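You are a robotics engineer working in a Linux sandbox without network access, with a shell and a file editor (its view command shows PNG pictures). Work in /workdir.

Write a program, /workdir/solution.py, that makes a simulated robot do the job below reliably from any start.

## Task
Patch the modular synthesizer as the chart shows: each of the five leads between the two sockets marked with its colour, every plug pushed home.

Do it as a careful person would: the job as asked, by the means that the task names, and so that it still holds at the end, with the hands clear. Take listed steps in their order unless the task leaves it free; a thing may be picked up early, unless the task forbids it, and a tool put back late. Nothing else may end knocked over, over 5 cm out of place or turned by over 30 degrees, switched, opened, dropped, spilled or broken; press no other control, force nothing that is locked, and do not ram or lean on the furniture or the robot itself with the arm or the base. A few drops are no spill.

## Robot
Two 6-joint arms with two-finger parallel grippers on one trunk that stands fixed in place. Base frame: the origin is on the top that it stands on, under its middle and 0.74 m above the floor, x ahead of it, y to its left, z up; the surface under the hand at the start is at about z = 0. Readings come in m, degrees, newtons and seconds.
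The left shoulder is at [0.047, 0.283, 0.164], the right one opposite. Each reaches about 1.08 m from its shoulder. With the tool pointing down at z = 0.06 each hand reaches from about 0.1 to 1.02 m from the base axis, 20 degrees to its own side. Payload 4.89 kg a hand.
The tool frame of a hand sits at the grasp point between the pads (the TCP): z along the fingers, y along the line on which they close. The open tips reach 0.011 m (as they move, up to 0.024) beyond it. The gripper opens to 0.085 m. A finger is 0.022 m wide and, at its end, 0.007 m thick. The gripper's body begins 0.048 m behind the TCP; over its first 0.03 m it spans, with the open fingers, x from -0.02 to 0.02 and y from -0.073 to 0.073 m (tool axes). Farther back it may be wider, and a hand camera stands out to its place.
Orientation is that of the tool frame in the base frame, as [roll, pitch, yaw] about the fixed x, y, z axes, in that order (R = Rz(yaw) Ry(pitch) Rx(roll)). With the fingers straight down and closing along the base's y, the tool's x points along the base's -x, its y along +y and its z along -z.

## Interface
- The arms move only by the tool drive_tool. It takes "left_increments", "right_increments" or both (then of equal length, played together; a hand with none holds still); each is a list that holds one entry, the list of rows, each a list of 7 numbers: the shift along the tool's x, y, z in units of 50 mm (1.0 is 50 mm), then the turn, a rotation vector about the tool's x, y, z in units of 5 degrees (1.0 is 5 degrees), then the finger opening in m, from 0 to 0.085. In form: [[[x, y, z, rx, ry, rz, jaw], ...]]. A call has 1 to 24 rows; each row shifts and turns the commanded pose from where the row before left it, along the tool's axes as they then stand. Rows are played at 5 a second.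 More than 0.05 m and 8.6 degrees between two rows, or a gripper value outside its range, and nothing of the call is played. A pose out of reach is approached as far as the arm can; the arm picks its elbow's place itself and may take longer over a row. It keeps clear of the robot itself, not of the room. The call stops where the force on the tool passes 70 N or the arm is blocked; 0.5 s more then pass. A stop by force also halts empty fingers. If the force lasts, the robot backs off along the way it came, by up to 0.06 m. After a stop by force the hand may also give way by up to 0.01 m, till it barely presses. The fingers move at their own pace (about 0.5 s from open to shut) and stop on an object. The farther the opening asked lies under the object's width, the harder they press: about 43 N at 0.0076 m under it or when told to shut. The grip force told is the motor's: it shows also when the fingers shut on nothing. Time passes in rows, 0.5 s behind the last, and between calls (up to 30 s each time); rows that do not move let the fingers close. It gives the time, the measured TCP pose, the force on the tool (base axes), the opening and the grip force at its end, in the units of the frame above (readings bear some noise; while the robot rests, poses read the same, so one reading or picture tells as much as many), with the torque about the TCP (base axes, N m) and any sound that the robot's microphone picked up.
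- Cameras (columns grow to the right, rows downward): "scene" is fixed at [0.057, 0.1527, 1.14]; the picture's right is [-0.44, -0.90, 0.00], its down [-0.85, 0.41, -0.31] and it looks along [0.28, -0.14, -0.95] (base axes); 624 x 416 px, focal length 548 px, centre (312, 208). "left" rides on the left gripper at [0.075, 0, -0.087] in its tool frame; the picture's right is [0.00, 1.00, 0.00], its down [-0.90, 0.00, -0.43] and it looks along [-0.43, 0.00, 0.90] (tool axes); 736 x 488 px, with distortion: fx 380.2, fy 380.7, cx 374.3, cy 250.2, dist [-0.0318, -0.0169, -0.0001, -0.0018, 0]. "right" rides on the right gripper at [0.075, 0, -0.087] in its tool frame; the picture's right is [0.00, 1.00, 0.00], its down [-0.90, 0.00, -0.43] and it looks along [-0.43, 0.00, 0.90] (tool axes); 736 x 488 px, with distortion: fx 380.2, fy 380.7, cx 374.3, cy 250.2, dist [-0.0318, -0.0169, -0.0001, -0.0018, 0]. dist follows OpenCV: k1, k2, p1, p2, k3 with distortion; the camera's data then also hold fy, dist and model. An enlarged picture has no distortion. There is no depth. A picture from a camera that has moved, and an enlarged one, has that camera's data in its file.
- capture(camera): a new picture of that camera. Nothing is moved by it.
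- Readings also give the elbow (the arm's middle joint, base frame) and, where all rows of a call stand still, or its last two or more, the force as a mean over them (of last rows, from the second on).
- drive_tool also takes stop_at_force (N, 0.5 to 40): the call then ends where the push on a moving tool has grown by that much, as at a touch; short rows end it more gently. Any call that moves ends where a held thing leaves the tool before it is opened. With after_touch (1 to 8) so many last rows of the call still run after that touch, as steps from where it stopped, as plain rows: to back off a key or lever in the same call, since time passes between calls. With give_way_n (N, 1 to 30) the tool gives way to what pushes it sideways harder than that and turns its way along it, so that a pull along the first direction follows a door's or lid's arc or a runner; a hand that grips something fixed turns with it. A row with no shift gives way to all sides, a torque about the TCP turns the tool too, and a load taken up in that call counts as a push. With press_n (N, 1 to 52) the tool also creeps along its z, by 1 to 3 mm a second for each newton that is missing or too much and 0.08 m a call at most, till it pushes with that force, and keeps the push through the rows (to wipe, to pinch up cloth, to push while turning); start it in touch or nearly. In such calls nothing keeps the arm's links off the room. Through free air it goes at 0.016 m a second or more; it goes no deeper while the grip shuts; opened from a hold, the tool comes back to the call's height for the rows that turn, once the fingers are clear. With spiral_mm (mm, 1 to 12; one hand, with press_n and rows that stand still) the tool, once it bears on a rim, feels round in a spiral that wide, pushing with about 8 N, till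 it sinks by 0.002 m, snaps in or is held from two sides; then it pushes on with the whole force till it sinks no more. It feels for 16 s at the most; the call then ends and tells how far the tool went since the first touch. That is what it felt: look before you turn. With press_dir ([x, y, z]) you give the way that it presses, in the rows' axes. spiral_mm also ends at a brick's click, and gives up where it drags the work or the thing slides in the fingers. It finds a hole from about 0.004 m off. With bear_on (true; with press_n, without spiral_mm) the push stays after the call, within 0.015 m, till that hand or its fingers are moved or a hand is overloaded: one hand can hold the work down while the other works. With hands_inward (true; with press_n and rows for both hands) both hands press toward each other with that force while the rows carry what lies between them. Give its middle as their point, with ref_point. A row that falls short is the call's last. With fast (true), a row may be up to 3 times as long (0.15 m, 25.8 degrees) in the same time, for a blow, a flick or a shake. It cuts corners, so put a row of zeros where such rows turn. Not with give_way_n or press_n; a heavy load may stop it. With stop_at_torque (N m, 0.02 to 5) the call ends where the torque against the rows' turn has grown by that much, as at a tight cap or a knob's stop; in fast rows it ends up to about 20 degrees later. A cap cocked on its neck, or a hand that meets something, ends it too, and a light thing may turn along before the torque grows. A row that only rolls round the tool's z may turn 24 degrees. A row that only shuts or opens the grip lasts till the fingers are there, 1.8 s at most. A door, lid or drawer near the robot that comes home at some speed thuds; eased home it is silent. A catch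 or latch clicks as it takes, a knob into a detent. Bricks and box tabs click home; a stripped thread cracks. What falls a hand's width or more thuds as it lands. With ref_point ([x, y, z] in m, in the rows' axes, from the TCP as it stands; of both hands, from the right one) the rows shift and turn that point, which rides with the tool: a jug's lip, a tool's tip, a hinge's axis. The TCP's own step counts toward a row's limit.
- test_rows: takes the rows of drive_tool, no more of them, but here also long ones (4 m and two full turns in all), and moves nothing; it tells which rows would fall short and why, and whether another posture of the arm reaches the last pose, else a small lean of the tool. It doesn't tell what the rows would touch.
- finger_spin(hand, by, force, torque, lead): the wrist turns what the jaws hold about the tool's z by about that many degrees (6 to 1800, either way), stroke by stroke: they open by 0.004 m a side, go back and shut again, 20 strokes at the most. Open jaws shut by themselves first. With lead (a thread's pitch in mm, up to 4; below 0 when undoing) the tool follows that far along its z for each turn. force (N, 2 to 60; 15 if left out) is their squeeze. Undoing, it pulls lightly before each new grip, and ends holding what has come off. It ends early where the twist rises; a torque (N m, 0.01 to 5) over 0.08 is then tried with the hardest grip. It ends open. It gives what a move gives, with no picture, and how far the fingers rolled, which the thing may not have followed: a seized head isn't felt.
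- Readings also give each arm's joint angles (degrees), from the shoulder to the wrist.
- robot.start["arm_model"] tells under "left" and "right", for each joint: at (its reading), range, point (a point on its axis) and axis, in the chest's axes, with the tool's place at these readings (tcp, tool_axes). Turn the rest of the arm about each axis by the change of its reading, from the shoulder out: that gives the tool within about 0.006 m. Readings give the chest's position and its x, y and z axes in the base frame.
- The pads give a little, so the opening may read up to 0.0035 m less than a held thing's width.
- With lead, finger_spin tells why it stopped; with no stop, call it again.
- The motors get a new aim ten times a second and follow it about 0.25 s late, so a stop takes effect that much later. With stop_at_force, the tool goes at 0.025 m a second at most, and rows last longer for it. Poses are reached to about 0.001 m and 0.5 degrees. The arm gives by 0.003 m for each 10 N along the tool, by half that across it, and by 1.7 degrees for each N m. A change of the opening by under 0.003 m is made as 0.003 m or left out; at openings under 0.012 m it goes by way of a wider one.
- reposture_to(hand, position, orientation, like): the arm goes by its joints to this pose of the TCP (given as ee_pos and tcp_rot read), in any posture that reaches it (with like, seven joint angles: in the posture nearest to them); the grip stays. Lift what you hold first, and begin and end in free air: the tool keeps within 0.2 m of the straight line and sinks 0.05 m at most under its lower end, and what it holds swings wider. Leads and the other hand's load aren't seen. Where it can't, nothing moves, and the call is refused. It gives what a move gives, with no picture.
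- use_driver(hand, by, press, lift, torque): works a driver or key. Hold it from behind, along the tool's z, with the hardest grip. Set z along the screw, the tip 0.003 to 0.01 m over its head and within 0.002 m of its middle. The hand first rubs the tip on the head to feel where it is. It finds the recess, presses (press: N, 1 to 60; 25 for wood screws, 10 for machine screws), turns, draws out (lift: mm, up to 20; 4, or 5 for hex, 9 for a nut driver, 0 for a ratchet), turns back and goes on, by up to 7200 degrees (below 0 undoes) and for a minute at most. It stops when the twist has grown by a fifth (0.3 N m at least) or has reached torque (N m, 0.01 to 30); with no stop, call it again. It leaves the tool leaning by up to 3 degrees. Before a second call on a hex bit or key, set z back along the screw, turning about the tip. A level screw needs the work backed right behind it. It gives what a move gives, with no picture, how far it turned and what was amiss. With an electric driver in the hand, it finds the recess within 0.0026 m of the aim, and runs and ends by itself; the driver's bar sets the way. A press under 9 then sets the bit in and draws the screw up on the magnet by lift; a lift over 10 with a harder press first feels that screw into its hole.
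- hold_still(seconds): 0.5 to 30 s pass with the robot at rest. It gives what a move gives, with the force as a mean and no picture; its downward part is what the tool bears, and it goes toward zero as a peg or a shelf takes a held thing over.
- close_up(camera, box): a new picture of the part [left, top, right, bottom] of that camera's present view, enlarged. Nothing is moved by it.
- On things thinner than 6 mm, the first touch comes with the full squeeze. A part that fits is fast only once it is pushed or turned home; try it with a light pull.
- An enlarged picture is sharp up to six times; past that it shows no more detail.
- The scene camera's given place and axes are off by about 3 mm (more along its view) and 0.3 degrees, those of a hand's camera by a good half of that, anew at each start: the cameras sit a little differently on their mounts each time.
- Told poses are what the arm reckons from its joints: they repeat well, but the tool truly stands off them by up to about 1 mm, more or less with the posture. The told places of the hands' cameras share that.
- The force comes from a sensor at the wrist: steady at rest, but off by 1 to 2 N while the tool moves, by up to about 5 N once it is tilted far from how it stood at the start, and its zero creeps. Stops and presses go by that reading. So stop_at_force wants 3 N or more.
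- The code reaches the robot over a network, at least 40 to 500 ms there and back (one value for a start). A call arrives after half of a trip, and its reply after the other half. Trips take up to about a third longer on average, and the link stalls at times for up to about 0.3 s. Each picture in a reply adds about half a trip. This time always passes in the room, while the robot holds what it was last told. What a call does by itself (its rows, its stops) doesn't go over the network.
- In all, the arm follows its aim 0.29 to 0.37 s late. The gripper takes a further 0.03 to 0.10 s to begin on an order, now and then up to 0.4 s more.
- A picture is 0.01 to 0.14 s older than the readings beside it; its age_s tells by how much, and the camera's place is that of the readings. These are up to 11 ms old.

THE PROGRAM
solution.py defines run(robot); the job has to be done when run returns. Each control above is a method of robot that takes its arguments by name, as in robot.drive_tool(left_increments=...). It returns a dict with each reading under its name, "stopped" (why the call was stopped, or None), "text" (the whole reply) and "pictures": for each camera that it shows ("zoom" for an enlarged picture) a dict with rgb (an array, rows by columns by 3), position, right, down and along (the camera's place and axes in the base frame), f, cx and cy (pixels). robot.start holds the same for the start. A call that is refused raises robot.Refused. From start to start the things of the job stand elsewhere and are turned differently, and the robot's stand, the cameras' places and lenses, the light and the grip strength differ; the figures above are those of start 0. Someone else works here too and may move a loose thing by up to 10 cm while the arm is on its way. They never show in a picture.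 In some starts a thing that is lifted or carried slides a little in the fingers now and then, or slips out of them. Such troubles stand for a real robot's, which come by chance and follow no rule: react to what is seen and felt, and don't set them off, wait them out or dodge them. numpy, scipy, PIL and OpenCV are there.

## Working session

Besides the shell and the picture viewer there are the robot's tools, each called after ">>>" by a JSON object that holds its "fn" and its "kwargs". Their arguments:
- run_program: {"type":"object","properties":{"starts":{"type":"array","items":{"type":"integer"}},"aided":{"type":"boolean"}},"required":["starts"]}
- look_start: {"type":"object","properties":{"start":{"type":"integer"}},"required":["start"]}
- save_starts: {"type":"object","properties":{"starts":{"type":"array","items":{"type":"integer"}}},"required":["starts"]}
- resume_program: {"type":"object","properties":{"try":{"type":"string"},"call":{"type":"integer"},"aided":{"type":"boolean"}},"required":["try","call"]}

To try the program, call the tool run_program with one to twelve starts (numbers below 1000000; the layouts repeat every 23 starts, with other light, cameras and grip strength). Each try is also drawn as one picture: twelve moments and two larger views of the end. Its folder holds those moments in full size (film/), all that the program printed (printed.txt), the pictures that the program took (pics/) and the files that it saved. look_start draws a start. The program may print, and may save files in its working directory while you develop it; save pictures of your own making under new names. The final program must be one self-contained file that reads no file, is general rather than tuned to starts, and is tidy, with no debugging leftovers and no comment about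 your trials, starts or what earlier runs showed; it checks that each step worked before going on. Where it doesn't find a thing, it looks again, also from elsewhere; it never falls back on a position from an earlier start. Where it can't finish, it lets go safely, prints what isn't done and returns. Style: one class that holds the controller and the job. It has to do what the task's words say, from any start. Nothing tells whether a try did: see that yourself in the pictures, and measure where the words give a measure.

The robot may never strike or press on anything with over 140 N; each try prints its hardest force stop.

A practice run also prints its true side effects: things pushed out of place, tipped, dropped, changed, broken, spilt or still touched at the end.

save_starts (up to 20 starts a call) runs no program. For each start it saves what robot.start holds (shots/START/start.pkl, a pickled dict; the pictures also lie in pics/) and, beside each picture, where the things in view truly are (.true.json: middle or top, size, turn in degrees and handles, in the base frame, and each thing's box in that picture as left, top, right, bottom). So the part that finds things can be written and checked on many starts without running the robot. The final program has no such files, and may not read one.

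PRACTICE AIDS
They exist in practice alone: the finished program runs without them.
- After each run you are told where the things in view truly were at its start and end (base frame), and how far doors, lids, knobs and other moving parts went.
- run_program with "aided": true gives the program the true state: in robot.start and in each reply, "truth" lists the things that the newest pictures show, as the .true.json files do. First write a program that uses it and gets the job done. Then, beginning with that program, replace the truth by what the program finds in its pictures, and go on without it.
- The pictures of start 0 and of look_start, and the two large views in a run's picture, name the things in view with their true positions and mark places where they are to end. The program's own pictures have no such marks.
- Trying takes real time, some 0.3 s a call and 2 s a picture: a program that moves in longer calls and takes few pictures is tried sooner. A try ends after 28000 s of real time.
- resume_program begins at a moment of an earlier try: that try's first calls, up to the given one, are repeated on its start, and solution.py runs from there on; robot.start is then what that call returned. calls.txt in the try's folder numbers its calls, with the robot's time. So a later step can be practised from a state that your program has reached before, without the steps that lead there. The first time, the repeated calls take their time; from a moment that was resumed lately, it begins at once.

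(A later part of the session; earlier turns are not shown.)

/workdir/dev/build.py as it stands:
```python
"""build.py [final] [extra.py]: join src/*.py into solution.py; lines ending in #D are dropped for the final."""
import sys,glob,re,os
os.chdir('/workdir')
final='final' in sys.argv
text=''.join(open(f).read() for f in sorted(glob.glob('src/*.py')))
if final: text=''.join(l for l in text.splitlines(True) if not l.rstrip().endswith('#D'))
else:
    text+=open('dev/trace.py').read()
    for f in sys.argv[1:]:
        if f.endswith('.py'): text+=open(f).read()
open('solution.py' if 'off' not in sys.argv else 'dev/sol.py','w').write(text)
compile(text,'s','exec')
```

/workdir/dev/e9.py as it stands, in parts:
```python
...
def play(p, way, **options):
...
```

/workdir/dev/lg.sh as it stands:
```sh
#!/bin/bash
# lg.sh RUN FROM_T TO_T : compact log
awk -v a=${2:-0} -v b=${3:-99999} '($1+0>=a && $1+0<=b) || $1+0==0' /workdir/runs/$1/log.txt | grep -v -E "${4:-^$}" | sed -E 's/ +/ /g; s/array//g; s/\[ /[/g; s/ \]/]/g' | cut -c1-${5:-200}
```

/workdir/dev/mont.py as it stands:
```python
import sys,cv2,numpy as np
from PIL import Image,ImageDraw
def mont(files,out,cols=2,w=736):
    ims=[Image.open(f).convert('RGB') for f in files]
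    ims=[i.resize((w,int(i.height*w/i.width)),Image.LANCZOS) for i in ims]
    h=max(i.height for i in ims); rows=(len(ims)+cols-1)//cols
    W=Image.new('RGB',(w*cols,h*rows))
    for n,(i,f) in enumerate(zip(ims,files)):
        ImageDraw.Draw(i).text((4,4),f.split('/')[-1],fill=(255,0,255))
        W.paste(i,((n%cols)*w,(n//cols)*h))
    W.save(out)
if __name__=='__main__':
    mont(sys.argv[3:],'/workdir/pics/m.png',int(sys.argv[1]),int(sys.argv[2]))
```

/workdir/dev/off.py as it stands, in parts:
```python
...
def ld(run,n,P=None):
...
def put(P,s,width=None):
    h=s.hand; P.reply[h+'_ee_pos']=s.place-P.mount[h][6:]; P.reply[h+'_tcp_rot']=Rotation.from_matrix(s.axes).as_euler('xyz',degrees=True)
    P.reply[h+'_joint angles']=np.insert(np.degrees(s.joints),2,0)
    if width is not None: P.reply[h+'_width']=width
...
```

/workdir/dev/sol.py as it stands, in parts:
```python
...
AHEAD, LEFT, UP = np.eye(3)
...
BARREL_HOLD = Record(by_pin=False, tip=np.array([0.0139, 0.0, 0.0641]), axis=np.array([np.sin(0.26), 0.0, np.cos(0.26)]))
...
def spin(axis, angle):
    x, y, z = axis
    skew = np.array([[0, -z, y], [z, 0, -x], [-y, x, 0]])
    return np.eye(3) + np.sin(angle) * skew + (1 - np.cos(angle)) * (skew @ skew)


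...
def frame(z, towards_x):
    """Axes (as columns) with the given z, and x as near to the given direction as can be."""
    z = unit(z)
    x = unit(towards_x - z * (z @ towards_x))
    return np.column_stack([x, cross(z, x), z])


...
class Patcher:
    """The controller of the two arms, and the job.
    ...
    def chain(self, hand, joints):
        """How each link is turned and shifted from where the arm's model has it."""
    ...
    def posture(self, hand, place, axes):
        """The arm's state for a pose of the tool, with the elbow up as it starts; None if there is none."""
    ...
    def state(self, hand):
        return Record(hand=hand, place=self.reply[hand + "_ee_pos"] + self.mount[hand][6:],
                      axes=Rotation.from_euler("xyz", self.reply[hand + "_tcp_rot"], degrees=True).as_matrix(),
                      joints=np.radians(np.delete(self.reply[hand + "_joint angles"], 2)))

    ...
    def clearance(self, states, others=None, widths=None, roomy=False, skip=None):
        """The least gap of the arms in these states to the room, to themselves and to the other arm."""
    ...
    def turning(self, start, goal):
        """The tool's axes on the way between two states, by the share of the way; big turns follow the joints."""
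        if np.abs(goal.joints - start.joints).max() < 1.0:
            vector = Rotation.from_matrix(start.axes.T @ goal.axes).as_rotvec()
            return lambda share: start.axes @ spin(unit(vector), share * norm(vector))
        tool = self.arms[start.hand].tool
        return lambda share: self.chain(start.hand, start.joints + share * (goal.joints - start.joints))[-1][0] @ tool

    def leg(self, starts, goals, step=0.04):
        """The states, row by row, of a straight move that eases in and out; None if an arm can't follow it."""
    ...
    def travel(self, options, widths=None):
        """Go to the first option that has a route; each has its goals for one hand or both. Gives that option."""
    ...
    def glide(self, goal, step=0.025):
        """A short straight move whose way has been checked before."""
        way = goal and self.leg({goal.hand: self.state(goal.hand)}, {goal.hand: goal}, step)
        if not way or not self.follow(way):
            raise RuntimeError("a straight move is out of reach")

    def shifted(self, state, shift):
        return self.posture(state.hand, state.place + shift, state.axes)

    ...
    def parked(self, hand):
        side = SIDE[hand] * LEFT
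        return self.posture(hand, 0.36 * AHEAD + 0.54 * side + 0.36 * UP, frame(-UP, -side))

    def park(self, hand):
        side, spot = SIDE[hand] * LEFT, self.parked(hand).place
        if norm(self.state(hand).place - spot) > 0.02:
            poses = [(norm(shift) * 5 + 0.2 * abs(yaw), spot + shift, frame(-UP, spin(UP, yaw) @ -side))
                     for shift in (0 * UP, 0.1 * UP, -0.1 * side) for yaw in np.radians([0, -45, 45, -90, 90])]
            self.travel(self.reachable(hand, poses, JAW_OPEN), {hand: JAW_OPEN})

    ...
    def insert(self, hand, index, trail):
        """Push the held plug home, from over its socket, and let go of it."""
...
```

```bash
cd /workdir && dev/lg.sh 025_start53 1200 1345 'cand|chest|joints allow|probe' 260 | head -70; ls runs/025_start53/s*.jpg | tail -12; tail -5 runs/025_start48/log.txt | cut -c1-200; cat runs/025_start48/printed.txt | tail -5; tail -3 runs/025_start54/log.txt | cut -c1-200
```

```text
1204.5 at right [112.71 -265.75 127.59] err [-0.17 -0.05 0.01] 0.510 F [0.1 -0.5 1.1] w 0.006 j [65. -31. 146. 97. 119. 124.] D 0
1207.5 FAULT drop right blue pin [111.72 -265.48 128.2]
1208.7 jaw right 0.024 0.024 0.000 [0.2 -0.8 1.4]
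1211.0 jaw right 0.000 0.000 29.300 [0.1 -0.9 1.5]
1212.9 at right [112.91 -264.95 167.59] err [0.2 0.8 0.] 0.094 F [0.1 -0.5 1.5] w 0.000 j [65. -34. 141. 88. 119. 124.] D 0
1219.1 at right [191.11 -200.15 246.29] err [0.44 -0.15 -0.74] 0.503 F [1.8 -0.8 1.5] w 0.000 j [78. -31. 155. 149. 153. 63.] D 0
1219.1 meeting 0.786
1219.1 HANDOVER right [200.35 -200.22 229.21] [-0.86 0.01 -0.52]
1225.2 at left [314.29 -165.95 335.01] err [0.43 -0.04 0.97] 0.200 F [-0.9 1. -0.2] w 0.040 j [44. 34. 48. 48. 62. 34.] D 0
1225.2 snap v087_l
1227.4 at left [313.09 -235.25 333.71] err [-0.29 0.66 -0.39] 0.106 F [-0.8 1.3 -0.3] w 0.040 j [47. 46. 29. 42. 59. 38.] D 0
1227.4 snap v088_l
1227.4 seen None
1227.4 SETBACK the blue plug was not seen in the right hand
1239.9 at left [360.19 539.65 450.01] err [0.19 -0.35 0.01] 0.283 F [0.5 0.2 -0.2] w 0.085 j [-46. -24. 93. 69. 90. 44.] D 0
1241.8 at left [359.49 540.05 359.91] err [-0.51 0.05 -0.09] 0.424 F [0.3 0.5 -0.6] w 0.085 j [-46. -27. 108. 81. 90. 44.] D 0
1246.6 at right [360.71 -539.75 361.69] err [0.71 0.25 1.69] 0.332 F [0.8 0.5 1.7] w 0.085 j [-46. -27. 108. 81. 90. 44.] D 0
1246.6 order [(0.3, 'yellow'), (0.18, 'blue')]
1254.2 at left [308.09 274.65 300.01] err [0.98 0.35 0.01] 0.000 F [0.3 0.6 -1.] w 0.085 j [2. -34. 120. 86. 90. -77.] D 0
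1254.2 snap v089_l
1256.4 at left [424.69 294.95 299.81] err [-0.6 -0.19 -0.19] 0.141 F [-0.5 0.4 -0.8] w 0.085 j [-2. -18. 112. 94. 90. -81.] D 0
1256.4 snap v090_l
1256.4 SEARCH [366.19 284.72 0.] []
1259.1 at left [424.39 294.95 340.21] err [-0.3 0. 0.4] 0.142 F [0.3 0.2 -1.3] w 0.085 j [-2. -18. 106. 88. 90. -81.] D 0
1265.8 at left [359.99 539.05 360.41] err [-0.01 -0.95 0.41] 0.200 F [0.2 0. -0.9] w 0.085 j [-46. -27. 108. 81. 90. 44.] D 0
1273.1 at right [424.51 -326.25 300.19] err [-0.77 -0.54 0.19] 0.714 F [0.6 0.7 1.9] w 0.085 j [-7. -19. 113. 93. 90. -86.] D 0
1273.1 snap v091_r
1275.4 at right [307.31 -305.25 299.19] err [0.21 -0.38 -0.81] 0.424 F [1.3 0.6 1.7] w 0.085 j [-4. -37. 122. 85. 90. -85.] D 0
1275.4 snap v092_r
1275.4 SEARCH [366.19 -315.28 0.] [(([122.59, -253.82, 7.]), ([-0.41, 0.91, 0.])), (([160.91, -239.02, 7.]), ([-0.43, 0.9 , 0.]))]
1275.4 choices [(1.43, 'right', ([123., -254., 7.])), (1.35, 'right', ([161., -239., 7.]))]
1282.2 at right [118.51 -249.15 188.59] err [-0.21 0.03 0.08] 0.184 F [0.5 -0.4 2.] w 0.085 j [49. -45. 140. 90. 106. 110.] D 0
1282.2 snap v093_r
1286.7 at right [184.31 -211.45 187.69] err [-0.23 -0.27 -0.82] 0.225 F [0.4 0.2 1.4] w 0.085 j [44. -33. 137. 100. 107. 105.] D 23
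1286.7 snap v094_r
1286.7 choices [(1.44, 'right', ([123., -254., 7.])), (1.63, 'right', ([161., -239., 7.]))]
1286.7 PICK right blue [122.67 -253.61 7.] [-0.41 0.91 0.]
1290.8 at right [123.71 -254.85 279.29] err [0.61 -0.25 0.41] 0.203 F [0.2 -0.5 2.] w 0.085 j [61. -33. 123. 69. 117. 132.] D 0
1292.9 at right [122.41 -255.45 128.79] err [-0.69 -0.85 -0.09] 0.262 F [-0.1 -0.2 2.2] w 0.085 j [61. -26. 143. 95. 116. 132.] D 0
1292.9 grip 0.966 0.030 [0. 0. 1.] [0.23 -0.51 -0.83]
1294.5 at right [122.61 -254.55 78.99] err [-0.49 0.05 0.11] 0.262 F [-0.3 -0.4 2.3] w 0.030 j [61. -19. 148. 107. 116. 132.] D 0
1294.5 snap v095_r
1294.5 still (0.91, 20, ([-0.53, -0.25, 0.31]))
1296.7 at right [123.11 -254.15 36.79] err [0.01 0.45 -0.09] 0.268 F [-0.2 -0.4 2.5] w 0.030 j [61. -11. 152. 119. 117. 132.] D 0
1298.9 STOP stopped in row 6 (right hand): the force on the tool changed by as much as was asked; the commanded pose now lies on the row's line, as far along as the tool got
1300.0 down [0.41 -0.25 -2.39] stopped in row 6 (right hand): the force on the tool changed by as much as was asked; the commanded pose now lies on the row's line, as far along as the tool got
1301.3 jaw right 0.000 0.006 34.700 [0. -0.3 2.5]
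1306.3 at right [122.91 -254.55 128.89] err [-0.19 0.05 0.01] 0.204 F [-0.3 -0.6 1.8] w 0.006 j [61. -26. 143. 95. 117. 132.] D 0
1310.2 at right [122.81 -254.55 168.79] err [-0.1 0. -0.1] 0.000 F [0.2 -0.3 1.9] w 0.006 j [61. -29. 138. 87. 117. 132.] D 0
1317.1 at right [192.61 -152.65 247.49] err [1.24 -0.33 0.11] 0.467 F [2.4 -0.1 1.5] w 0.006 j [74. -21. 158. 185. 142. 36.] D 0
1317.1 meeting 0.959
1317.1 HANDOVER right [201.16 -150.27 230.07] [-0.83 -0.22 -0.52]
1318.8 at left [359.99 539.15 400.61] err [0.1 0. 0.2] 0.000 F [-0.1 0.2 -1.5] w 0.040 j [-46. -26. 102. 76. 90. 44.] D 0
1323.4 at left [300.99 -88.25 335.41] err [-0.72 -0.08 0.05] 0.191 F [-1.2 1.1 0.2] w 0.040 j [37. 17. 74. 60. 57. 42.] D 0
1323.4 snap v096_l
1325.6 at left [320.39 -155.95 335.11] err [0.77 -0.11 0.21] 0.160 F [-0.9 1.2 0.5] w 0.040 j [40. 26. 62. 59. 56. 46.] D 0
1325.6 snap v097_l
1325.6 seen (1.0, 22, ([1.7 , -0.36, 0.32]), ([0.01, 0. , 0.01]))
1327.7 at left [292.19 -127.55 309.91] err [-0.49 0.03 0.11] 0.173 F [-1.1 0.7 0.1] w 0.040 j [40. 20. 74. 66. 56. 46.] D 0
1330.8 at left [252.79 -137.65 265.71] err [-0.24 -0.17 -0.16] 0.570 F [-0.8 1.5 0.7] w 0.040 j [43. 19. 82. 75. 55. 49.] D 1
1332.1 jaw left 0.000 0.014 36.600 [-0.9 2.2 0.8]
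1333.3 jaw right 0.030 0.030 0.000 [2.3 -0.3 1.7]
1335.4 at right [121.91 -171.75 281.29] err [-0.43 -0.29 0.5] 0.117 F [2.3 0.6 1.5] w 0.030 j [95. -35. 150. 136. 154. 67.] D 0
1337.7 STOP stopped in row 2 (right hand): the force on the tool passed its limit at 240 N (the readings are from after the stop); the commanded pose is now the measured one
1337.7 SNAG [('right', ([58.3, 114.1, -113.2]), ([141.91, -178.55, 217.59]))]
1337.7 SETBACK row 1 steps farther than a row can; nothing moved
1340.8 STOP stopped in row 1 (right hand): the force on the tool changed by as much as was asked; the commanded pose now lies on the row's line, as far along as the tool got
1340.8 SNAG [14.9 49.1 -13.9] [149.51 -147.85 209.39]
1340.8 SETBACK -0.007000000000000006 is not a number from 0 to 0.085
1340.8 SETBACK -0.007000000000000006 is not a number from 0 to 0.085
runs/025_start53/s0708.jpg
runs/025_start53/s0980.jpg
runs/025_start53/s1140.jpg
runs/025_start53/s1159.jpg
runs/025_start53/s1211.jpg
runs/025_start53/s1227.jpg
runs/025_start53/s1246.jpg
runs/025_start53/s1265.jpg
runs/025_start53/s1337.jpg
runs/025_start53/s1340.jpg
runs/025_start53/s1362.jpg
runs/025_start53/s1378.jpg
 809.0   at left [359.85 540.13 359.96] err [-0.15  0.13 -0.04] 0.245 F [-0.6 -0.7 -0.9] w 0.085 j [-46. -27. 108.  81.  90.  -1.] D 0
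 820.3   at right [440.65 147.87 516.24] err [ 0.8  -0.1   0.09] 0.000 F [2.  0.3 0.4] w 0.014 j [ 32.   8.  73. 108.  54. 131.] D 0
 823.0   at right [440.95 148.47 556.54] err [0.3 0.6 0.3] 0.000 F [1.9 0.3 0.1] w 0.014 j [ 32.   9.  65. 102.  54. 131.] D 0
 840.2   at right [ 286.75 -231.73  545.84] err [0.07 0.13 0.97] 0.383 F [-1.   0.3  0.4] w 0.014 j [ 25. -16.  72.  50. 104. 115.] D 0
 840.2 LAY 0.310 5 [-0. -1.  0.] 1.000
 706.7   at right [384.56  56.6  225.03] err [-0.15  0.49 -0.55] 0.211 F [-1.3 -0.3 -0.3] w 0.014 j [ 41.   5. 108. 128.  88.  -8.] D 0
 706.7 INSERT right red 10 [386.62  58.39  60.48] [0.64 0.77 0.  ]
 710.5   at right [385.26  55.8  146.53] err [ 0.55 -0.31  0.95] 0.211 F [-1.7  0.4 -0.2] w 0.014 j [ 41.  11. 114. 140.  88.  -8.] D 39
```

```bash
cd /workdir && grep -n -E "133[3-9]\.|134[01]\." runs/025_start53/calls.txt | head -12; python3 dev/mont.py 3 600 runs/025_start53/s1265.jpg runs/025_start53/s1337.jpg runs/025_start53/s1340.jpg runs/025_start53/s1362.jpg runs/025_start53/v097_l.jpg runs/025_start53/s1378.jpg; sed -n 688,712p runs/025_start53/log.txt | cut -c1-400
```

```text
575:575 1333.3 s drive_tool
576:576 1335.4 s drive_tool
577:577 1337.7 s drive_tool
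578:578 1338.4 s close_up
579:579 1339.5 s close_up
580:580 1340.8 s drive_tool
1327.7   at left [ 292.19 -127.55  309.91] err [-0.49  0.03  0.11] 0.173 F [-1.1  0.7  0.1] w 0.040 j [40. 20. 74. 66. 56. 46.] D 0
1330.8   at left [ 252.79 -137.65  265.71] err [-0.24 -0.17 -0.16] 0.570 F [-0.8  1.5  0.7] w 0.040 j [43. 19. 82. 75. 55. 49.] D 1
1332.1   jaw left 0.000 0.014 36.600 [-0.9  2.2  0.8]
1333.3   jaw right 0.030 0.030 0.000 [ 2.3 -0.3  1.7]
1335.4   at right [ 121.91 -171.75  281.29] err [-0.43 -0.29  0.5 ] 0.117 F [2.3 0.6 1.5] w 0.030 j [ 95. -35. 150. 136. 154.  67.] D 0
1337.7 STOP stopped in row 2 (right hand): the force on the tool passed its limit at 240 N (the readings are from after the stop); the commanded pose is now the measured one
1337.7 SNAG [('right', array([  58.3,  114.1, -113.2]), array([ 141.91, -178.55,  217.59]))]
1337.7 SETBACK row 1 steps farther than a row can; nothing moved
1340.8 STOP stopped in row 1 (right hand): the force on the tool changed by as much as was asked; the commanded pose now lies on the row's line, as far along as the tool got
1340.8 SNAG [ 14.9  49.1 -13.9] [ 149.51 -147.85  209.39]
1340.8 SETBACK -0.007000000000000006 is not a number from 0 to 0.085
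1340.8 SETBACK -0.007000000000000006 is not a number from 0 to 0.085
1340.8 SETBACK -0.007000000000000006 is not a number from 0 to 0.085
1356.6   jaw left 0.040 0.040 0.200 [-1.5  1.3  0.8]
1362.5 SETBACK -0.007000000000000006 is not a number from 0 to 0.085
1362.5 SETBACK -0.007000000000000006 is not a number from 0 to 0.085
1362.5 SETBACK -0.007000000000000006 is not a number from 0 to 0.085
1362.5 order [(0.3, 'yellow'), (0.35, 'blue')]
1362.5 choices [(1.07, 'left', array([324., 227.,   7.])), (2.04, 'left', array([347., 212.,   7.])), (2.12, 'right', array([324., 227.,   7.])), (1.68, 'right', array([347., 212.,   7.]))]
1362.5 SETBACK no free way was found
1362.5 SETBACK -0.007000000000000006 is not a number from 0 to 0.085
1362.5 SETBACK -0.007000000000000006 is not a number from 0 to 0.085
1362.5 SETBACK -0.007000000000000006 is not a number from 0 to 0.085
1362.5 SETBACK -0.007000000000000006 is not a number from 0 to 0.085
1362.5 SETBACK -0.007000000000000006 is not a number from 0 to 0.085
```

View /workdir/pics/m.png

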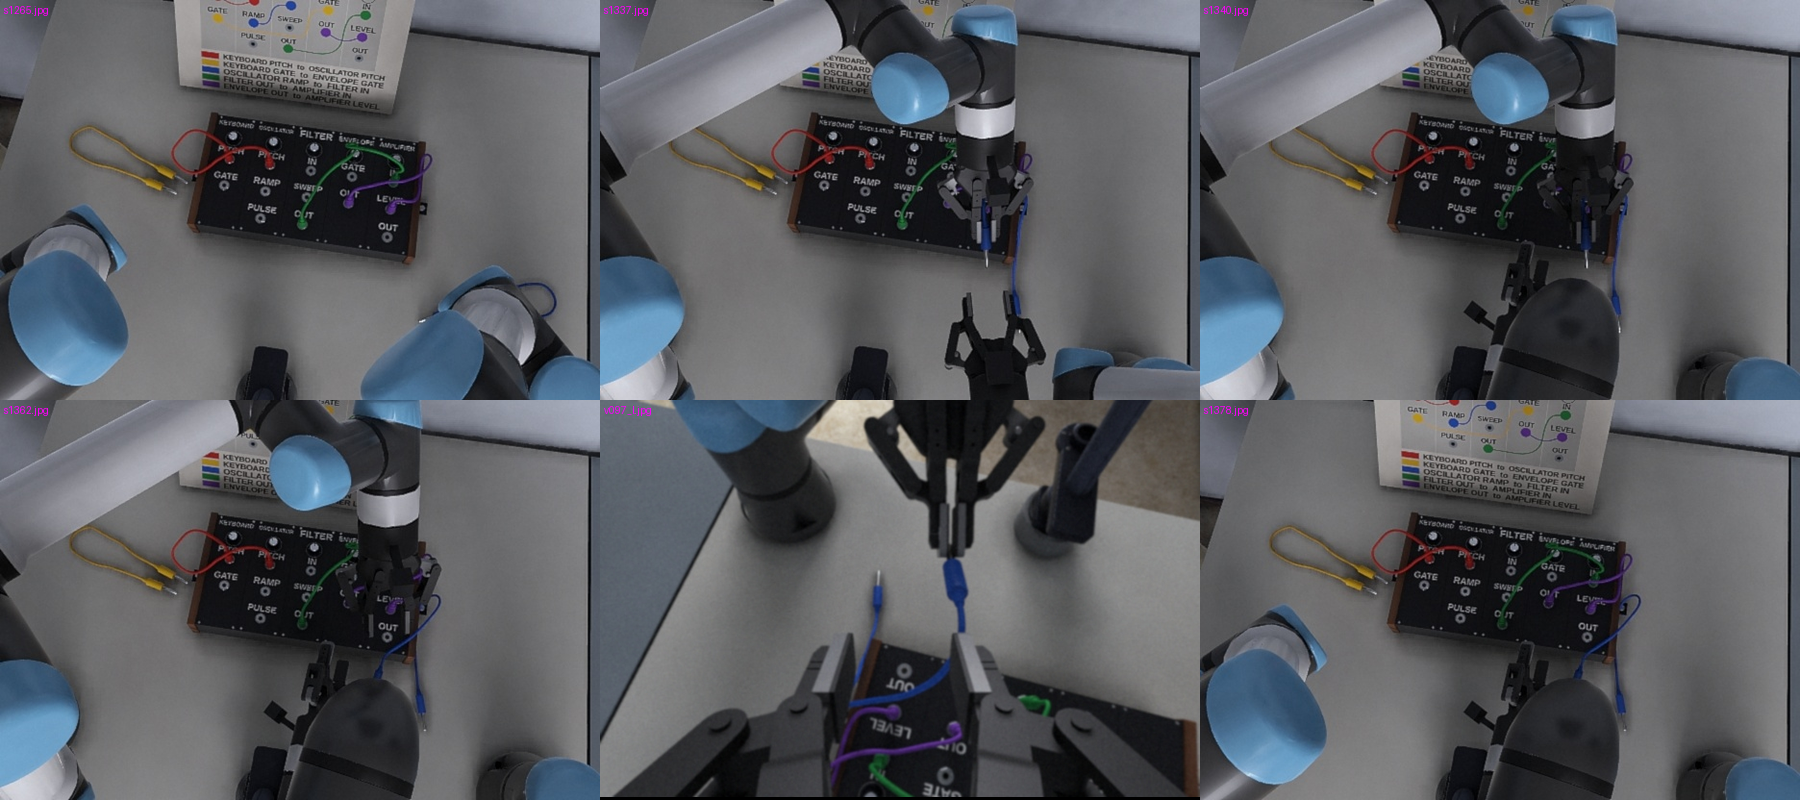

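```bash
cd /workdir && python3 dev/build.py off && cat > /tmp/t.py <<'EOF'
from off import *
P,v=ld('025_start53',97)
def st(h,j):
    j=np.radians(j); arm=P.arms[h]; T,s=P.chain(h,j)[-1]
    return P.posture(h,T@arm.tcp+s,T@arm.tool)
r=st('right',[95,-35,150,136,154,67]); l=st('left',[43,19,82,75,55,49])
print(r.place,np.degrees(P.arms['right'].limits).T)
put(P,r,.03); put(P,l,.014); P.held={'right':None,'left':Record(colour='blue',**vars(BARREL_HOLD))}
arm=P.arms['right']; print(arm.offset,arm.hand_length,arm.knuckle,arm.points)
def follow(way):
    for s in way:
        for h,x in s.items():
            w=x.place-arm.hand_length*x.axes[:,2]-arm.points[0]
            print(h,(x.place*1000).round(),np.degrees(x.joints).round(),'reach %.3f'%np.sqrt(w[0]**2+w[1]**2-arm.offset**2),'clear %.3f'%P.clearance({h:x}))
    print('--')
    for x in way[-1].values(): put(P,x)
    return True
P.follow=follow
print(P.setbacks)
for k in range(3):
    put(P,r,.03); P.park('right'); print('=====')
EOF
dev/py /tmp/t.py | cut -c1-150 | awk '/=====/{n=0} n++<14'
```

```text
[ 0.12 -0.17  0.28] [[-170.  -95.    2.  -66. -170. -175.]
 [ 170.  112.  164.  273.  170.  175.]]
0.13399278586316696 0.24207891173482393 -0.10001588535801548 [[ 0.06 -0.42  0.16]
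 [ 0.04 -0.28  0.16]
 [ 0.16 -0.4   0.58]
 [ 0.54 -0.35  0.54]
 [ 0.53 -0.23  0.54]
 [ 0.63 -0.21  0.44]]
2
right [ 126. -176.  284.] [ 94. -36. 149. 131. 153.  68.] reach 0.204 clear 0.015
right [ 136. -192.  288.] [ 91. -40. 146. 120. 151.  71.] reach 0.200 clear 0.019
right [ 150. -214.  292.] [ 85. -43. 143. 109. 148.  71.] reach 0.194 clear 0.025
right [ 164. -236.  297.] [ 78. -46. 141. 102. 144.  68.] reach 0.184 clear 0.031
right [ 178. -258.  301.] [ 69. -48. 139.  98. 140.  62.] reach 0.174 clear 0.036
=====
right [ 125. -176.  284.] [ 94. -36. 149. 131. 153.  69.] reach 0.204 clear 0.015
right [ 135. -191.  287.] [ 91. -40. 147. 120. 152.  73.] reach 0.201 clear 0.019
right [ 149. -212.  292.] [ 86. -43. 144. 110. 148.  76.] reach 0.194 clear 0.026
right [ 162. -232.  296.] [ 79. -45. 141. 103. 145.  76.] reach 0.186 clear 0.033
right [ 175. -253.  300.] [ 71. -48. 140.  99. 141.  74.] reach 0.176 clear 0.039
right [ 188. -273.  304.] [ 62. -50. 138.  97. 138.  70.] reach 0.165 clear 0.045
right [ 201. -294.  309.] [ 52. -52. 136.  95. 133.  64.] reach 0.154 clear 0.051
right [ 215. -314.  313.] [ 40. -53. 135.  95. 129.  58.] reach 0.145 clear 0.058
right [ 228. -335.  317.] [ 28. -54. 134.  94. 125.  52.] reach 0.138 clear 0.065
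right [ 241. -355.  322.] [ 16. -54. 132.  93. 120.  46.] reach 0.136 clear 0.074
right [ 254. -376.  326.] [  5. -53. 130.  92. 116.  41.] reach 0.140 clear 0.082
right [ 268. -396.  330.] [ -5. -51. 127.  91. 112.  38.] reach 0.150 clear 0.090
right [ 281. -417.  334.] [-14. -48. 125.  89. 109.  36.] reach 0.165 clear 0.096
=====
right [ 122. -171.  291.] [ 95. -36. 149. 134. 154.  67.] reach 0.205 clear 0.014
right [ 122. -171.  315.] [ 95. -38. 146. 129. 154.  67.] reach 0.205 clear 0.014
right [ 122. -171.  323.] [ 95. -39. 145. 127. 154.  67.] reach 0.205 clear 0.014
--
right [ 125. -176.  324.] [ 94. -39. 144. 123. 153.  69.] reach 0.204 clear 0.015
right [ 135. -191.  325.] [ 91. -42. 142. 113. 152.  73.] reach 0.201 clear 0.019
right [ 149. -212.  327.] [ 86. -44. 139. 104. 148.  76.] reach 0.194 clear 0.026
right [ 162. -232.  329.] [ 79. -46. 137.  98. 145.  76.] reach 0.186 clear 0.033
right [ 175. -253.  331.] [ 71. -48. 135.  94. 141.  74.] reach 0.176 clear 0.039
right [ 188. -273.  333.] [ 62. -50. 134.  93. 138.  70.] reach 0.165 clear 0.045
right [ 201. -294.  335.] [ 52. -51. 132.  92. 133.  64.] reach 0.154 clear 0.051
right [ 215. -314.  337.] [ 40. -53. 131.  92. 129.  58.] reach 0.145 clear 0.058
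right [ 228. -335.  339.] [ 28. -53. 130.  91. 125.  52.] reach 0.138 clear 0.065
=====
```

```bash
cd /workdir && cat > /tmp/x.py <<'EOF'

SCENES=False
def run(robot):
    import traceback
    p=Patcher(robot)
    p.case=Record(middle=np.array([.366,-.015,.029]),axes=np.eye(3),half=np.array([.105,.2,.029]))
    def st(h,j):
        j=np.radians(j); arm=p.arms[h]; T,s=p.chain(h,j)[-1]
        return p.posture(h,T@arm.tcp+s,T@arm.tool)
    try:
        p.park('left')
        p.travel(iter([Record(goals={'right':st('right',[61,-29,138,87,117,132])})]),{'right':.03})
        p.travel(iter([Record(goals={'right':st('right',[74,-21,158,185,142,36])})]),{'right':.03})
        p.glide(st('right',[95,-35,150,136,154,67]))
        p.travel(iter([Record(goals={'left':st('left',[43,19,82,75,55,49])})]),{'left':.014})
        p.log(p.reply['text'])
        def rows(way):
            S=[p.state('right')]+[s['right'] for s in way]
            return [[float(v) for v in [*a.axes.T@(b.place-a.place)/.05,*Rotation.from_matrix(a.axes.T@b.axes).as_rotvec(degrees=True)/5,.085]] for a,b in zip(S,S[1:])]
        side=-LEFT; spot=p.parked('right').place
        for yaw in (0,-45,45,-90,90):
            g=p.posture('right',spot,frame(-UP,spin(UP,np.radians(yaw))@-side))
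            way=g and p.leg({'right':p.state('right')},{'right':g})
            if way: p.log('yaw',yaw,len(way),[np.degrees(s['right'].joints).round() for s in way[:3]],robot.test_rows(right_increments=[rows(way[:24])])['text'])
        way=p.leg({'right':p.state('right')},{'right':p.shifted(p.state('right'),.04*UP)})
        p.log('up',robot.test_rows(right_increments=[rows(way)])['text'])
    except Exception as e: print(repr(e)[:200]); p.log(traceback.format_exc())
EOF
python3 dev/build.py /tmp/x.py
```

```text
(no output)
```

>>> {"fn": "run_program", "kwargs": {"starts": [53], "aided": true}}

```text
start 53: the program ran to its end; ended at 18 s after 11 calls; force stops 0; side effects: none; picture: runs/026_start53/film.png
truly, at the start (base frame, m): red patch lead middle [0.189, 0.272, 0.003]; red patch plug middle [0.154, 0.147, 0.007], turned 28.0 degrees; red patch plug middle [0.202, 0.143, 0.007], turned 163.0 degrees; yellow patch lead middle [0.353, 0.39, 0.003]; yellow patch plug middle [0.33, 0.262, 0.007], turned 20.0 degrees; yellow patch plug middle [0.378, 0.263, 0.007], turned 173.0 degrees; blue patch lead middle [0.223, -0.383, 0.003]; blue patch plug middle [0.132, -0.291, 0.007], turned 24.0 degrees; blue patch plug middle [0.172, -0.264, 0.007], turned -128.0 degrees; green patch lead middle [0.518, 0.351, 0.003]; green patch plug middle [0.456, 0.237, 0.007], turned 111.0 degrees; green patch plug middle [0.501, 0.222, 0.007], turned 128.0 degrees; purple patch lead middle [0.48, -0.38, 0.003]; purple patch plug middle [0.519, -0.256, 0.007], turned -51.0 degrees; purple patch plug middle [0.562, -0.279, 0.007], turned -45.0 degrees; patch chart middle [0.64, 0.059, 0.133], turned -90.0 degrees
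truly, at the end (base frame, m): red patch lead middle [0.189, 0.272, 0.003]; red patch plug middle [0.154, 0.147, 0.007], turned 28.0 degrees; red patch plug middle [0.202, 0.143, 0.007], turned 163.0 degrees; yellow patch lead middle [0.353, 0.39, 0.003]; yellow patch plug middle [0.33, 0.262, 0.007], turned 20.0 degrees; yellow patch plug middle [0.378, 0.263, 0.007], turned 173.0 degrees; blue patch lead middle [0.223, -0.383, 0.003]; blue patch plug middle [0.132, -0.291, 0.007], turned 24.0 degrees; blue patch plug middle [0.172, -0.264, 0.007], turned -128.0 degrees; green patch lead middle [0.518, 0.351, 0.003]; green patch plug middle [0.456, 0.237, 0.007], turned 111.0 degrees; green patch plug middle [0.501, 0.222, 0.007], turned 128.0 degrees; purple patch lead middle [0.48, -0.38, 0.003]; purple patch plug middle [0.519, -0.256, 0.007], turned -51.0 degrees; purple patch plug middle [0.562, -0.279, 0.007], turned -45.0 degrees
```

```bash
cd /workdir && cat runs/026_start53/log.txt | cut -c1-500; grep -h -A14 "SHORT" runs/0[12]*/log.txt | cut -c1-420 | head -30
```

```text
   3.7   at left [360.2 540.1 359.9] err [ 0.2  0.1 -0.1] 0.245 F [ 0.3 -0.2  0.1] w 0.085 j [-46. -27. 108.  81.  90.  44.] D 0
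   7.2   at right [ 124.2 -254.3  170.7] err [-0.06 -0.41  0.16] 0.333 F [ 0.2 -1.3  0.7] w 0.030 j [ 61. -29. 138.  87. 117. 132.] D 0
  11.1   at right [ 195.3 -154.1  248.3] err [ 0.26  0.13 -0.25] 0.387 F [ 1.2 -0.9  0. ] w 0.030 j [ 74. -21. 158. 184. 142.  36.] D 0
  13.0   at right [ 122.3 -170.8  283.7] err [ 0.42 -0.07  0.58] 0.228 F [1.9 0.  0. ] w 0.030 j [ 95. -35. 150. 136. 154.  67.] D 0
  17.7   at left [ 256.8 -138.5  267.9] err [-1.75 -0.1  -1.06] 0.247 F [-1.3  1.2  1. ] w 0.014 j [43. 19. 82. 75. 55. 49.] D 0
  17.7 time_s: 17.7
left_ee_pos: [0.2568, -0.1385, 0.2679]
left_tcp_rot: [-179.3, -42.5, -166.2]
left_ft_force: [-1.3, 1.2, 1.0]
left_moment: [-0.15, -0.27, 0.19]
left_width: 0.0139
left_finger_force: 0.0
left_joint angles: [43.2, 18.9, 0.0, 82.3, 75.3, 55.1, 49.0]
left_elbow: [0.1559, 0.3209, 0.566]
right_ee_pos: [0.1224, -0.1709, 0.2834]
right_tcp_rot: [179.5, 65.7, -165.8]
right_ft_force: [1.8, -0.3, -0.1]
right_moment: [-0.09, 0.05, 0.03]
right_width: 0.0301
right_finger_force: 0.0
right_joint angles: [94.9, -35.0, 0.0, 149.8, 135.6, 153.9, 67.3]
right_elbow: [0.074, -0.6641, 0.5118]
left joints allow a turn about the tool's z of: [220.0, -120.0]
chest position: [-0.0002, -0.0, 0.1639]
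chest axes: [[1.0, -0.0001, 0.0], [0.0001, 1.0, 0.0], [0.0, 0.0, 1.0]]
  17.7 yaw 0 20 [array([ 94., -36., 149., 131., 153.,  69.]), array([ 91., -40., 147., 120., 151.,  73.]), array([ 85., -43., 144., 110., 148.,  76.])] every row is in reach
  17.7 yaw -45 26 [array([ 94., -36., 149., 132., 153.,  69.]), array([ 92., -39., 147., 124., 152.,  74.]), array([ 88., -41., 145., 115., 150.,  79.])] every row is in reach
  17.7 yaw 45 19 [array([ 94., -37., 149., 131., 153.,  68.]), array([ 90., -40., 146., 120., 151.,  71.]), array([ 85., -43., 143., 109., 148.,  71.])] every row is in reach
  17.7 yaw -90 31 [array([ 94., -36., 149., 133., 154.,  69.]), array([ 92., -38., 148., 125., 152.,  74.]), array([ 90., -41., 146., 117., 151.,  80.])] every row is in reach
  17.7 yaw 90 21 [array([ 94., -36., 149., 132., 153.,  68.]), array([ 91., -40., 147., 121., 152.,  68.]), array([ 86., -43., 144., 111., 149.,  66.])] every row is in reach
  17.7 up every row is in reach
1706.9 SHORT 0.015 he arm can: row 3 (row 3: the arm would meet the robot's body; short by 0.009 m and 0.0 degrees)
right joints allow a turn about the tool's z of: [0.0, -140.0]
chest position: [-0.0002, -0.0, 0.1641]
chest axes: [[1.0, 0.0, 0.0], [0.0, 1.0, 0.0], [0.0, 0.0, 1.0]]
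stops so far: 4, the hardest at 70 N
1708.2 SHORT 0.047 he arm can: row 2 (row 2: the arm would meet the robot's body; short by 0.004 m and 4.0 degrees)
right joints allow a turn about the tool's z of: [0.0, -150.0]
chest position: [-0.0002, -0.0, 0.1641]
chest axes: [[1.0, 0.0, 0.0], [0.0, 1.0, 0.0], [0.0, 0.0, 1.0]]
stops so far: 4, the hardest at 70 N
1709.6 SHORT 0.059 he arm can: row 2 (row 2: the arm would meet the robot's body; short by 0.004 m and 4.0 degrees)
right joints allow a turn about the tool's z of: [0.0, -150.0]
chest position: [-0.0002, -0.0, 0.1641]
chest axes: [[1.0, 0.0, 0.0], [0.0, 1.0, 0.0], [0.0, 0.0, 1.0]]
stops so far: 4, the hardest at 70 N
1710.9 SHORT 0.105 he arm can: row 2 (row 2: the arm would meet the robot's body; short by 0.004 m and 5.0 degrees)
right joints allow a turn about the tool's z of: [0.0, -150.0]
chest position: [-0.0002, -0.0, 0.1641]
chest axes: [[1.0, 0.0, 0.0], [0.0, 1.0, 0.0], [0.0, 0.0, 1.0]]
stops so far: 4, the hardest at 70 N
1715.1   at right [ 188.29 -279.31  196.27] err [-0.21 -0.02 -0.73] 0.300 F [-0.4  0.  -0.1] w 0.085 j [  3. -56. 141.  84.  90.   3.] D 0
1715.1 snap v087_r
1719.1   at right [ 188.29 -203.81  196.67] err [-0.21 -0.52 -0.33] 0.283 F [-1.3 -0.6  0.1] w 0.085 j [ 27. -41. 138.  97.  90.  27.] D 4
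1719.1 snap v088_r
1719.1   cand blue [ 189.14 -241.37    5.03] [-0.22  0.97 -0.11] 1.400 0.600 1.000 26 [0.13 0.33]
1719.1   cand blue [ 239.23 -238.47    6.58] [-0.43  0.87  0.25] 1.400 0.600 1.000 26 [0.12 0.43]
1719.1 choices [(0.13, 'right', array([ 178., -199.,    7.])), (1.73, 'right', array([ 224., -197.,    7.]))]
1719.1 PICK right blue [ 177.88 -198.86    7.  ] [-0.25  0.97 -0.  ]
1722.9   at right [ 188.79 -204.01  236.67] err [ 0.5 -0.2 -0. ] 0.374 F [-0.1 -0.4 -0.3] w 0.085 j [ 27. -41. 132.  91.  90.  27.] D 0
1726.3   at right [ 180.19 -207.01  277.27] err [0.21 0.13 0.22] 0.317 F [ 0.5 -0.7 -0.4] w 0.085 j [ 38. -36. 124.  84.  99. 113.] D 0
```

```bash
cd /workdir && python3 - <<'EOF'
s=open('/tmp/x.py').read()
a=s.index("        side=-LEFT"); b=s.index("    except")
s=s[:a]+'''        side=-LEFT; spot=p.parked('right').place; home=p.state('right'); p.jaw['right']=.085
        for rise in (0,.04,.09,.15):
          for yaw in (0,-45,45,-90,90,None):
            for opts in ({},{'stop_at_force':7}):
                g=p.posture('right',spot+rise*UP,frame(-UP,spin(UP,np.radians(yaw))@-side)) if yaw is not None else p.shifted(home,(rise+.01)*UP)
                way=g and p.leg({'right':p.state('right')},{'right':g})
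                if not way: continue
                stop=p.play(way[:4],**opts)
                p.log(rise,yaw,opts,stop,np.degrees(p.state('right').joints).round(),np.degrees(way[:4][-1]['right'].joints).round())
                if stop or np.abs(p.state('right').joints-way[:4][-1]['right'].joints).max()>.2: p.log(p.reply['text']); return
                p.play(way[:3][::-1]+[{'right':home}])
'''+s[b:]
open('/tmp/x2.py','w').write(s)
EOF
python3 dev/build.py /tmp/x2.py
```

```text
(no output)
```

>>> {"fn": "run_program", "kwargs": {"starts": [53], "aided": true}}

```text
start 53: the program ran to its end; ended at 20 s after 6 calls; force stops 1, the hardest at 236 N; side effects: none; picture: runs/027_start53/film.png
truly, at the start (base frame, m): red patch lead middle [0.189, 0.272, 0.003]; red patch plug middle [0.154, 0.147, 0.007], turned 28.0 degrees; red patch plug middle [0.202, 0.143, 0.007], turned 163.0 degrees; yellow patch lead middle [0.353, 0.39, 0.003]; yellow patch plug middle [0.33, 0.262, 0.007], turned 20.0 degrees; yellow patch plug middle [0.378, 0.263, 0.007], turned 173.0 degrees; blue patch lead middle [0.223, -0.383, 0.003]; blue patch plug middle [0.132, -0.291, 0.007], turned 24.0 degrees; blue patch plug middle [0.172, -0.264, 0.007], turned -128.0 degrees; green patch lead middle [0.518, 0.351, 0.003]; green patch plug middle [0.456, 0.237, 0.007], turned 111.0 degrees; green patch plug middle [0.501, 0.222, 0.007], turned 128.0 degrees; purple patch lead middle [0.48, -0.38, 0.003]; purple patch plug middle [0.519, -0.256, 0.007], turned -51.0 degrees; purple patch plug middle [0.562, -0.279, 0.007], turned -45.0 degrees; patch chart middle [0.64, 0.059, 0.133], turned -90.0 degrees
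truly, at the end (base frame, m): red patch lead middle [0.189, 0.272, 0.003]; red patch plug middle [0.154, 0.147, 0.007], turned 28.0 degrees; red patch plug middle [0.202, 0.143, 0.007], turned 163.0 degrees; yellow patch lead middle [0.353, 0.39, 0.003]; yellow patch plug middle [0.33, 0.262, 0.007], turned 20.0 degrees; yellow patch plug middle [0.378, 0.263, 0.007], turned 173.0 degrees; blue patch lead middle [0.223, -0.383, 0.003]; green patch lead middle [0.518, 0.351, 0.003]; green patch plug middle [0.456, 0.237, 0.007], turned 111.0 degrees; green patch plug middle [0.501, 0.222, 0.007], turned 128.0 degrees; purple patch lead middle [0.48, -0.38, 0.003]; purple patch plug middle [0.519, -0.256, 0.007], turned -51.0 degrees; purple patch plug middle [0.562, -0.279, 0.007], turned -45.0 degrees
```

```bash
cd /workdir && tail -n +28 runs/027_start53/log.txt | cut -c1-300 | tail -50
```

```text
  19.8 time_s: 19.8
left_ee_pos: [0.2579, -0.1382, 0.2688]
left_tcp_rot: [-179.3, -42.3, -166.2]
left_ft_force: [17.5, 3.9, 5.1]
left_moment: [-0.21, -0.32, 0.37]
left_width: 0.0143
left_finger_force: 0.6
left_joint angles: [43.1, 18.9, 0.0, 82.1, 75.3, 55.2, 49.1]
left_elbow: [0.1559, 0.321, 0.566]
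right_ee_pos: [0.2158, -0.1238, 0.2546]
right_tcp_rot: [170.4, 73.1, 167.2]
right_ft_force: [106.0, 33.3, 26.2]
right_moment: [-2.43, 4.61, 3.36]
right_width: 0.0477
right_finger_force: 0.1
right_joint angles: [78.9, -6.5, 0.0, 147.8, 167.3, 161.4, 65.7]
right_elbow: [0.0441, -0.4659, 0.586]
right joints allow a turn about the tool's z of: [100.0, -140.0]
chest position: [-0.0002, 0.0001, 0.1639]
chest axes: [[1.0, 0.0, 0.0], [0.0, 1.0, -0.0002], [0.0, 0.0002, 1.0]]
stops so far: 1, the hardest at 236 N
stopped in row 2 (right hand): the force on the tool passed its limit at 236 N (the readings are from after the stop); the commanded pose is now the measured one
```

```bash
cd /workdir && cat > /tmp/x.py <<'EOF'

SCENES=False
def run(robot):
    import traceback
    p=Patcher(robot); lg=p.log; p.log=lambda *a:None
    def st(h,j):
        j=np.radians(j); arm=p.arms[h]; T,s=p.chain(h,j)[-1]
        return p.posture(h,T@arm.tcp+s,T@arm.tool)
    def rep(s):
        p.reply=robot.reposture_to(hand='right',position=[float(v) for v in s.place],orientation=[float(v) for v in Rotation.from_matrix(s.axes).as_euler('xyz',degrees=True)],like=[float(v) for v in np.insert(np.degrees(s.joints),2,0)])
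    try:
        p.park('left')
        p.travel(iter([Record(goals={'right':st('right',[61,-29,138,87,117,132])})]),{'right':.03})
        home=st('right',[95,-35,150,136,154,67])
        p.travel(iter([Record(goals={'right':home})]),{'right':.03})
        lg('home',np.degrees(p.state('right').joints).round())
        g=p.parked('right'); way=p.leg({'right':p.state('right')},{'right':g})
        def go(name,way):
            stop=p.play(way)
            j=p.state('right').joints; bad=np.abs(j-way[-1]['right'].joints).max()>.2
            lg(name,len(way),'FLIP' if bad else 'ok',np.degrees(j).round(),np.degrees(way[-1]['right'].joints).round(),stop, p.reply['text'][-200:] if bad else '')
            return not bad
        def fine(a,b,n):
            t=p.turning(a,b); return [{'right':p.posture('right',a.place+(b.place-a.place)*k/n,t(k/n))} for k in range(1,n+1)]
        for n in (24,12,6):
            w=fine(home,way[3]['right'],n)
            for k in range(0,n,n//6):
                if not go('fine%d'%n,w[k:k+n//6]): return
            if not go('back',fine(way[3]['right'],home,24)): return
        for k in range(4):
            if not go('row',way[k:k+1]): return
        if not go('back',fine(way[3]['right'],home,24)): return
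        go('all',way[:4])
    except Exception as e: print(repr(e)[:200]); lg(traceback.format_exc())
EOF
python3 dev/build.py /tmp/x.py
```

```text
(no output)
```

>>> {"fn": "run_program", "kwargs": {"starts": [53], "aided": true}}

```text
start 53: the program ran to its end; ended at 59 s after 30 calls; force stops 0; side effects: none; picture: runs/028_start53/film.png
truly, at the start (base frame, m): red patch lead middle [0.189, 0.272, 0.003]; red patch plug middle [0.154, 0.147, 0.007], turned 28.0 degrees; red patch plug middle [0.202, 0.143, 0.007], turned 163.0 degrees; yellow patch lead middle [0.353, 0.39, 0.003]; yellow patch plug middle [0.33, 0.262, 0.007], turned 20.0 degrees; yellow patch plug middle [0.378, 0.263, 0.007], turned 173.0 degrees; blue patch lead middle [0.223, -0.383, 0.003]; blue patch plug middle [0.132, -0.291, 0.007], turned 24.0 degrees; blue patch plug middle [0.172, -0.264, 0.007], turned -128.0 degrees; green patch lead middle [0.518, 0.351, 0.003]; green patch plug middle [0.456, 0.237, 0.007], turned 111.0 degrees; green patch plug middle [0.501, 0.222, 0.007], turned 128.0 degrees; purple patch lead middle [0.48, -0.38, 0.003]; purple patch plug middle [0.519, -0.256, 0.007], turned -51.0 degrees; purple patch plug middle [0.562, -0.279, 0.007], turned -45.0 degrees; patch chart middle [0.64, 0.059, 0.133], turned -90.0 degrees
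truly, at the end (base frame, m): red patch lead middle [0.189, 0.272, 0.003]; red patch plug middle [0.154, 0.147, 0.007], turned 28.0 degrees; red patch plug middle [0.202, 0.143, 0.007], turned 163.0 degrees; yellow patch lead middle [0.353, 0.39, 0.003]; yellow patch plug middle [0.33, 0.262, 0.007], turned 20.0 degrees; yellow patch plug middle [0.378, 0.263, 0.007], turned 173.0 degrees; blue patch lead middle [0.223, -0.383, 0.003]; blue patch plug middle [0.172, -0.264, 0.007], turned -128.0 degrees; green patch lead middle [0.518, 0.351, 0.003]; green patch plug middle [0.456, 0.237, 0.007], turned 111.0 degrees; green patch plug middle [0.501, 0.222, 0.007], turned 128.0 degrees; purple patch lead middle [0.48, -0.38, 0.003]; purple patch plug middle [0.519, -0.256, 0.007], turned -51.0 degrees; purple patch plug middle [0.562, -0.279, 0.007], turned -45.0 degrees
```

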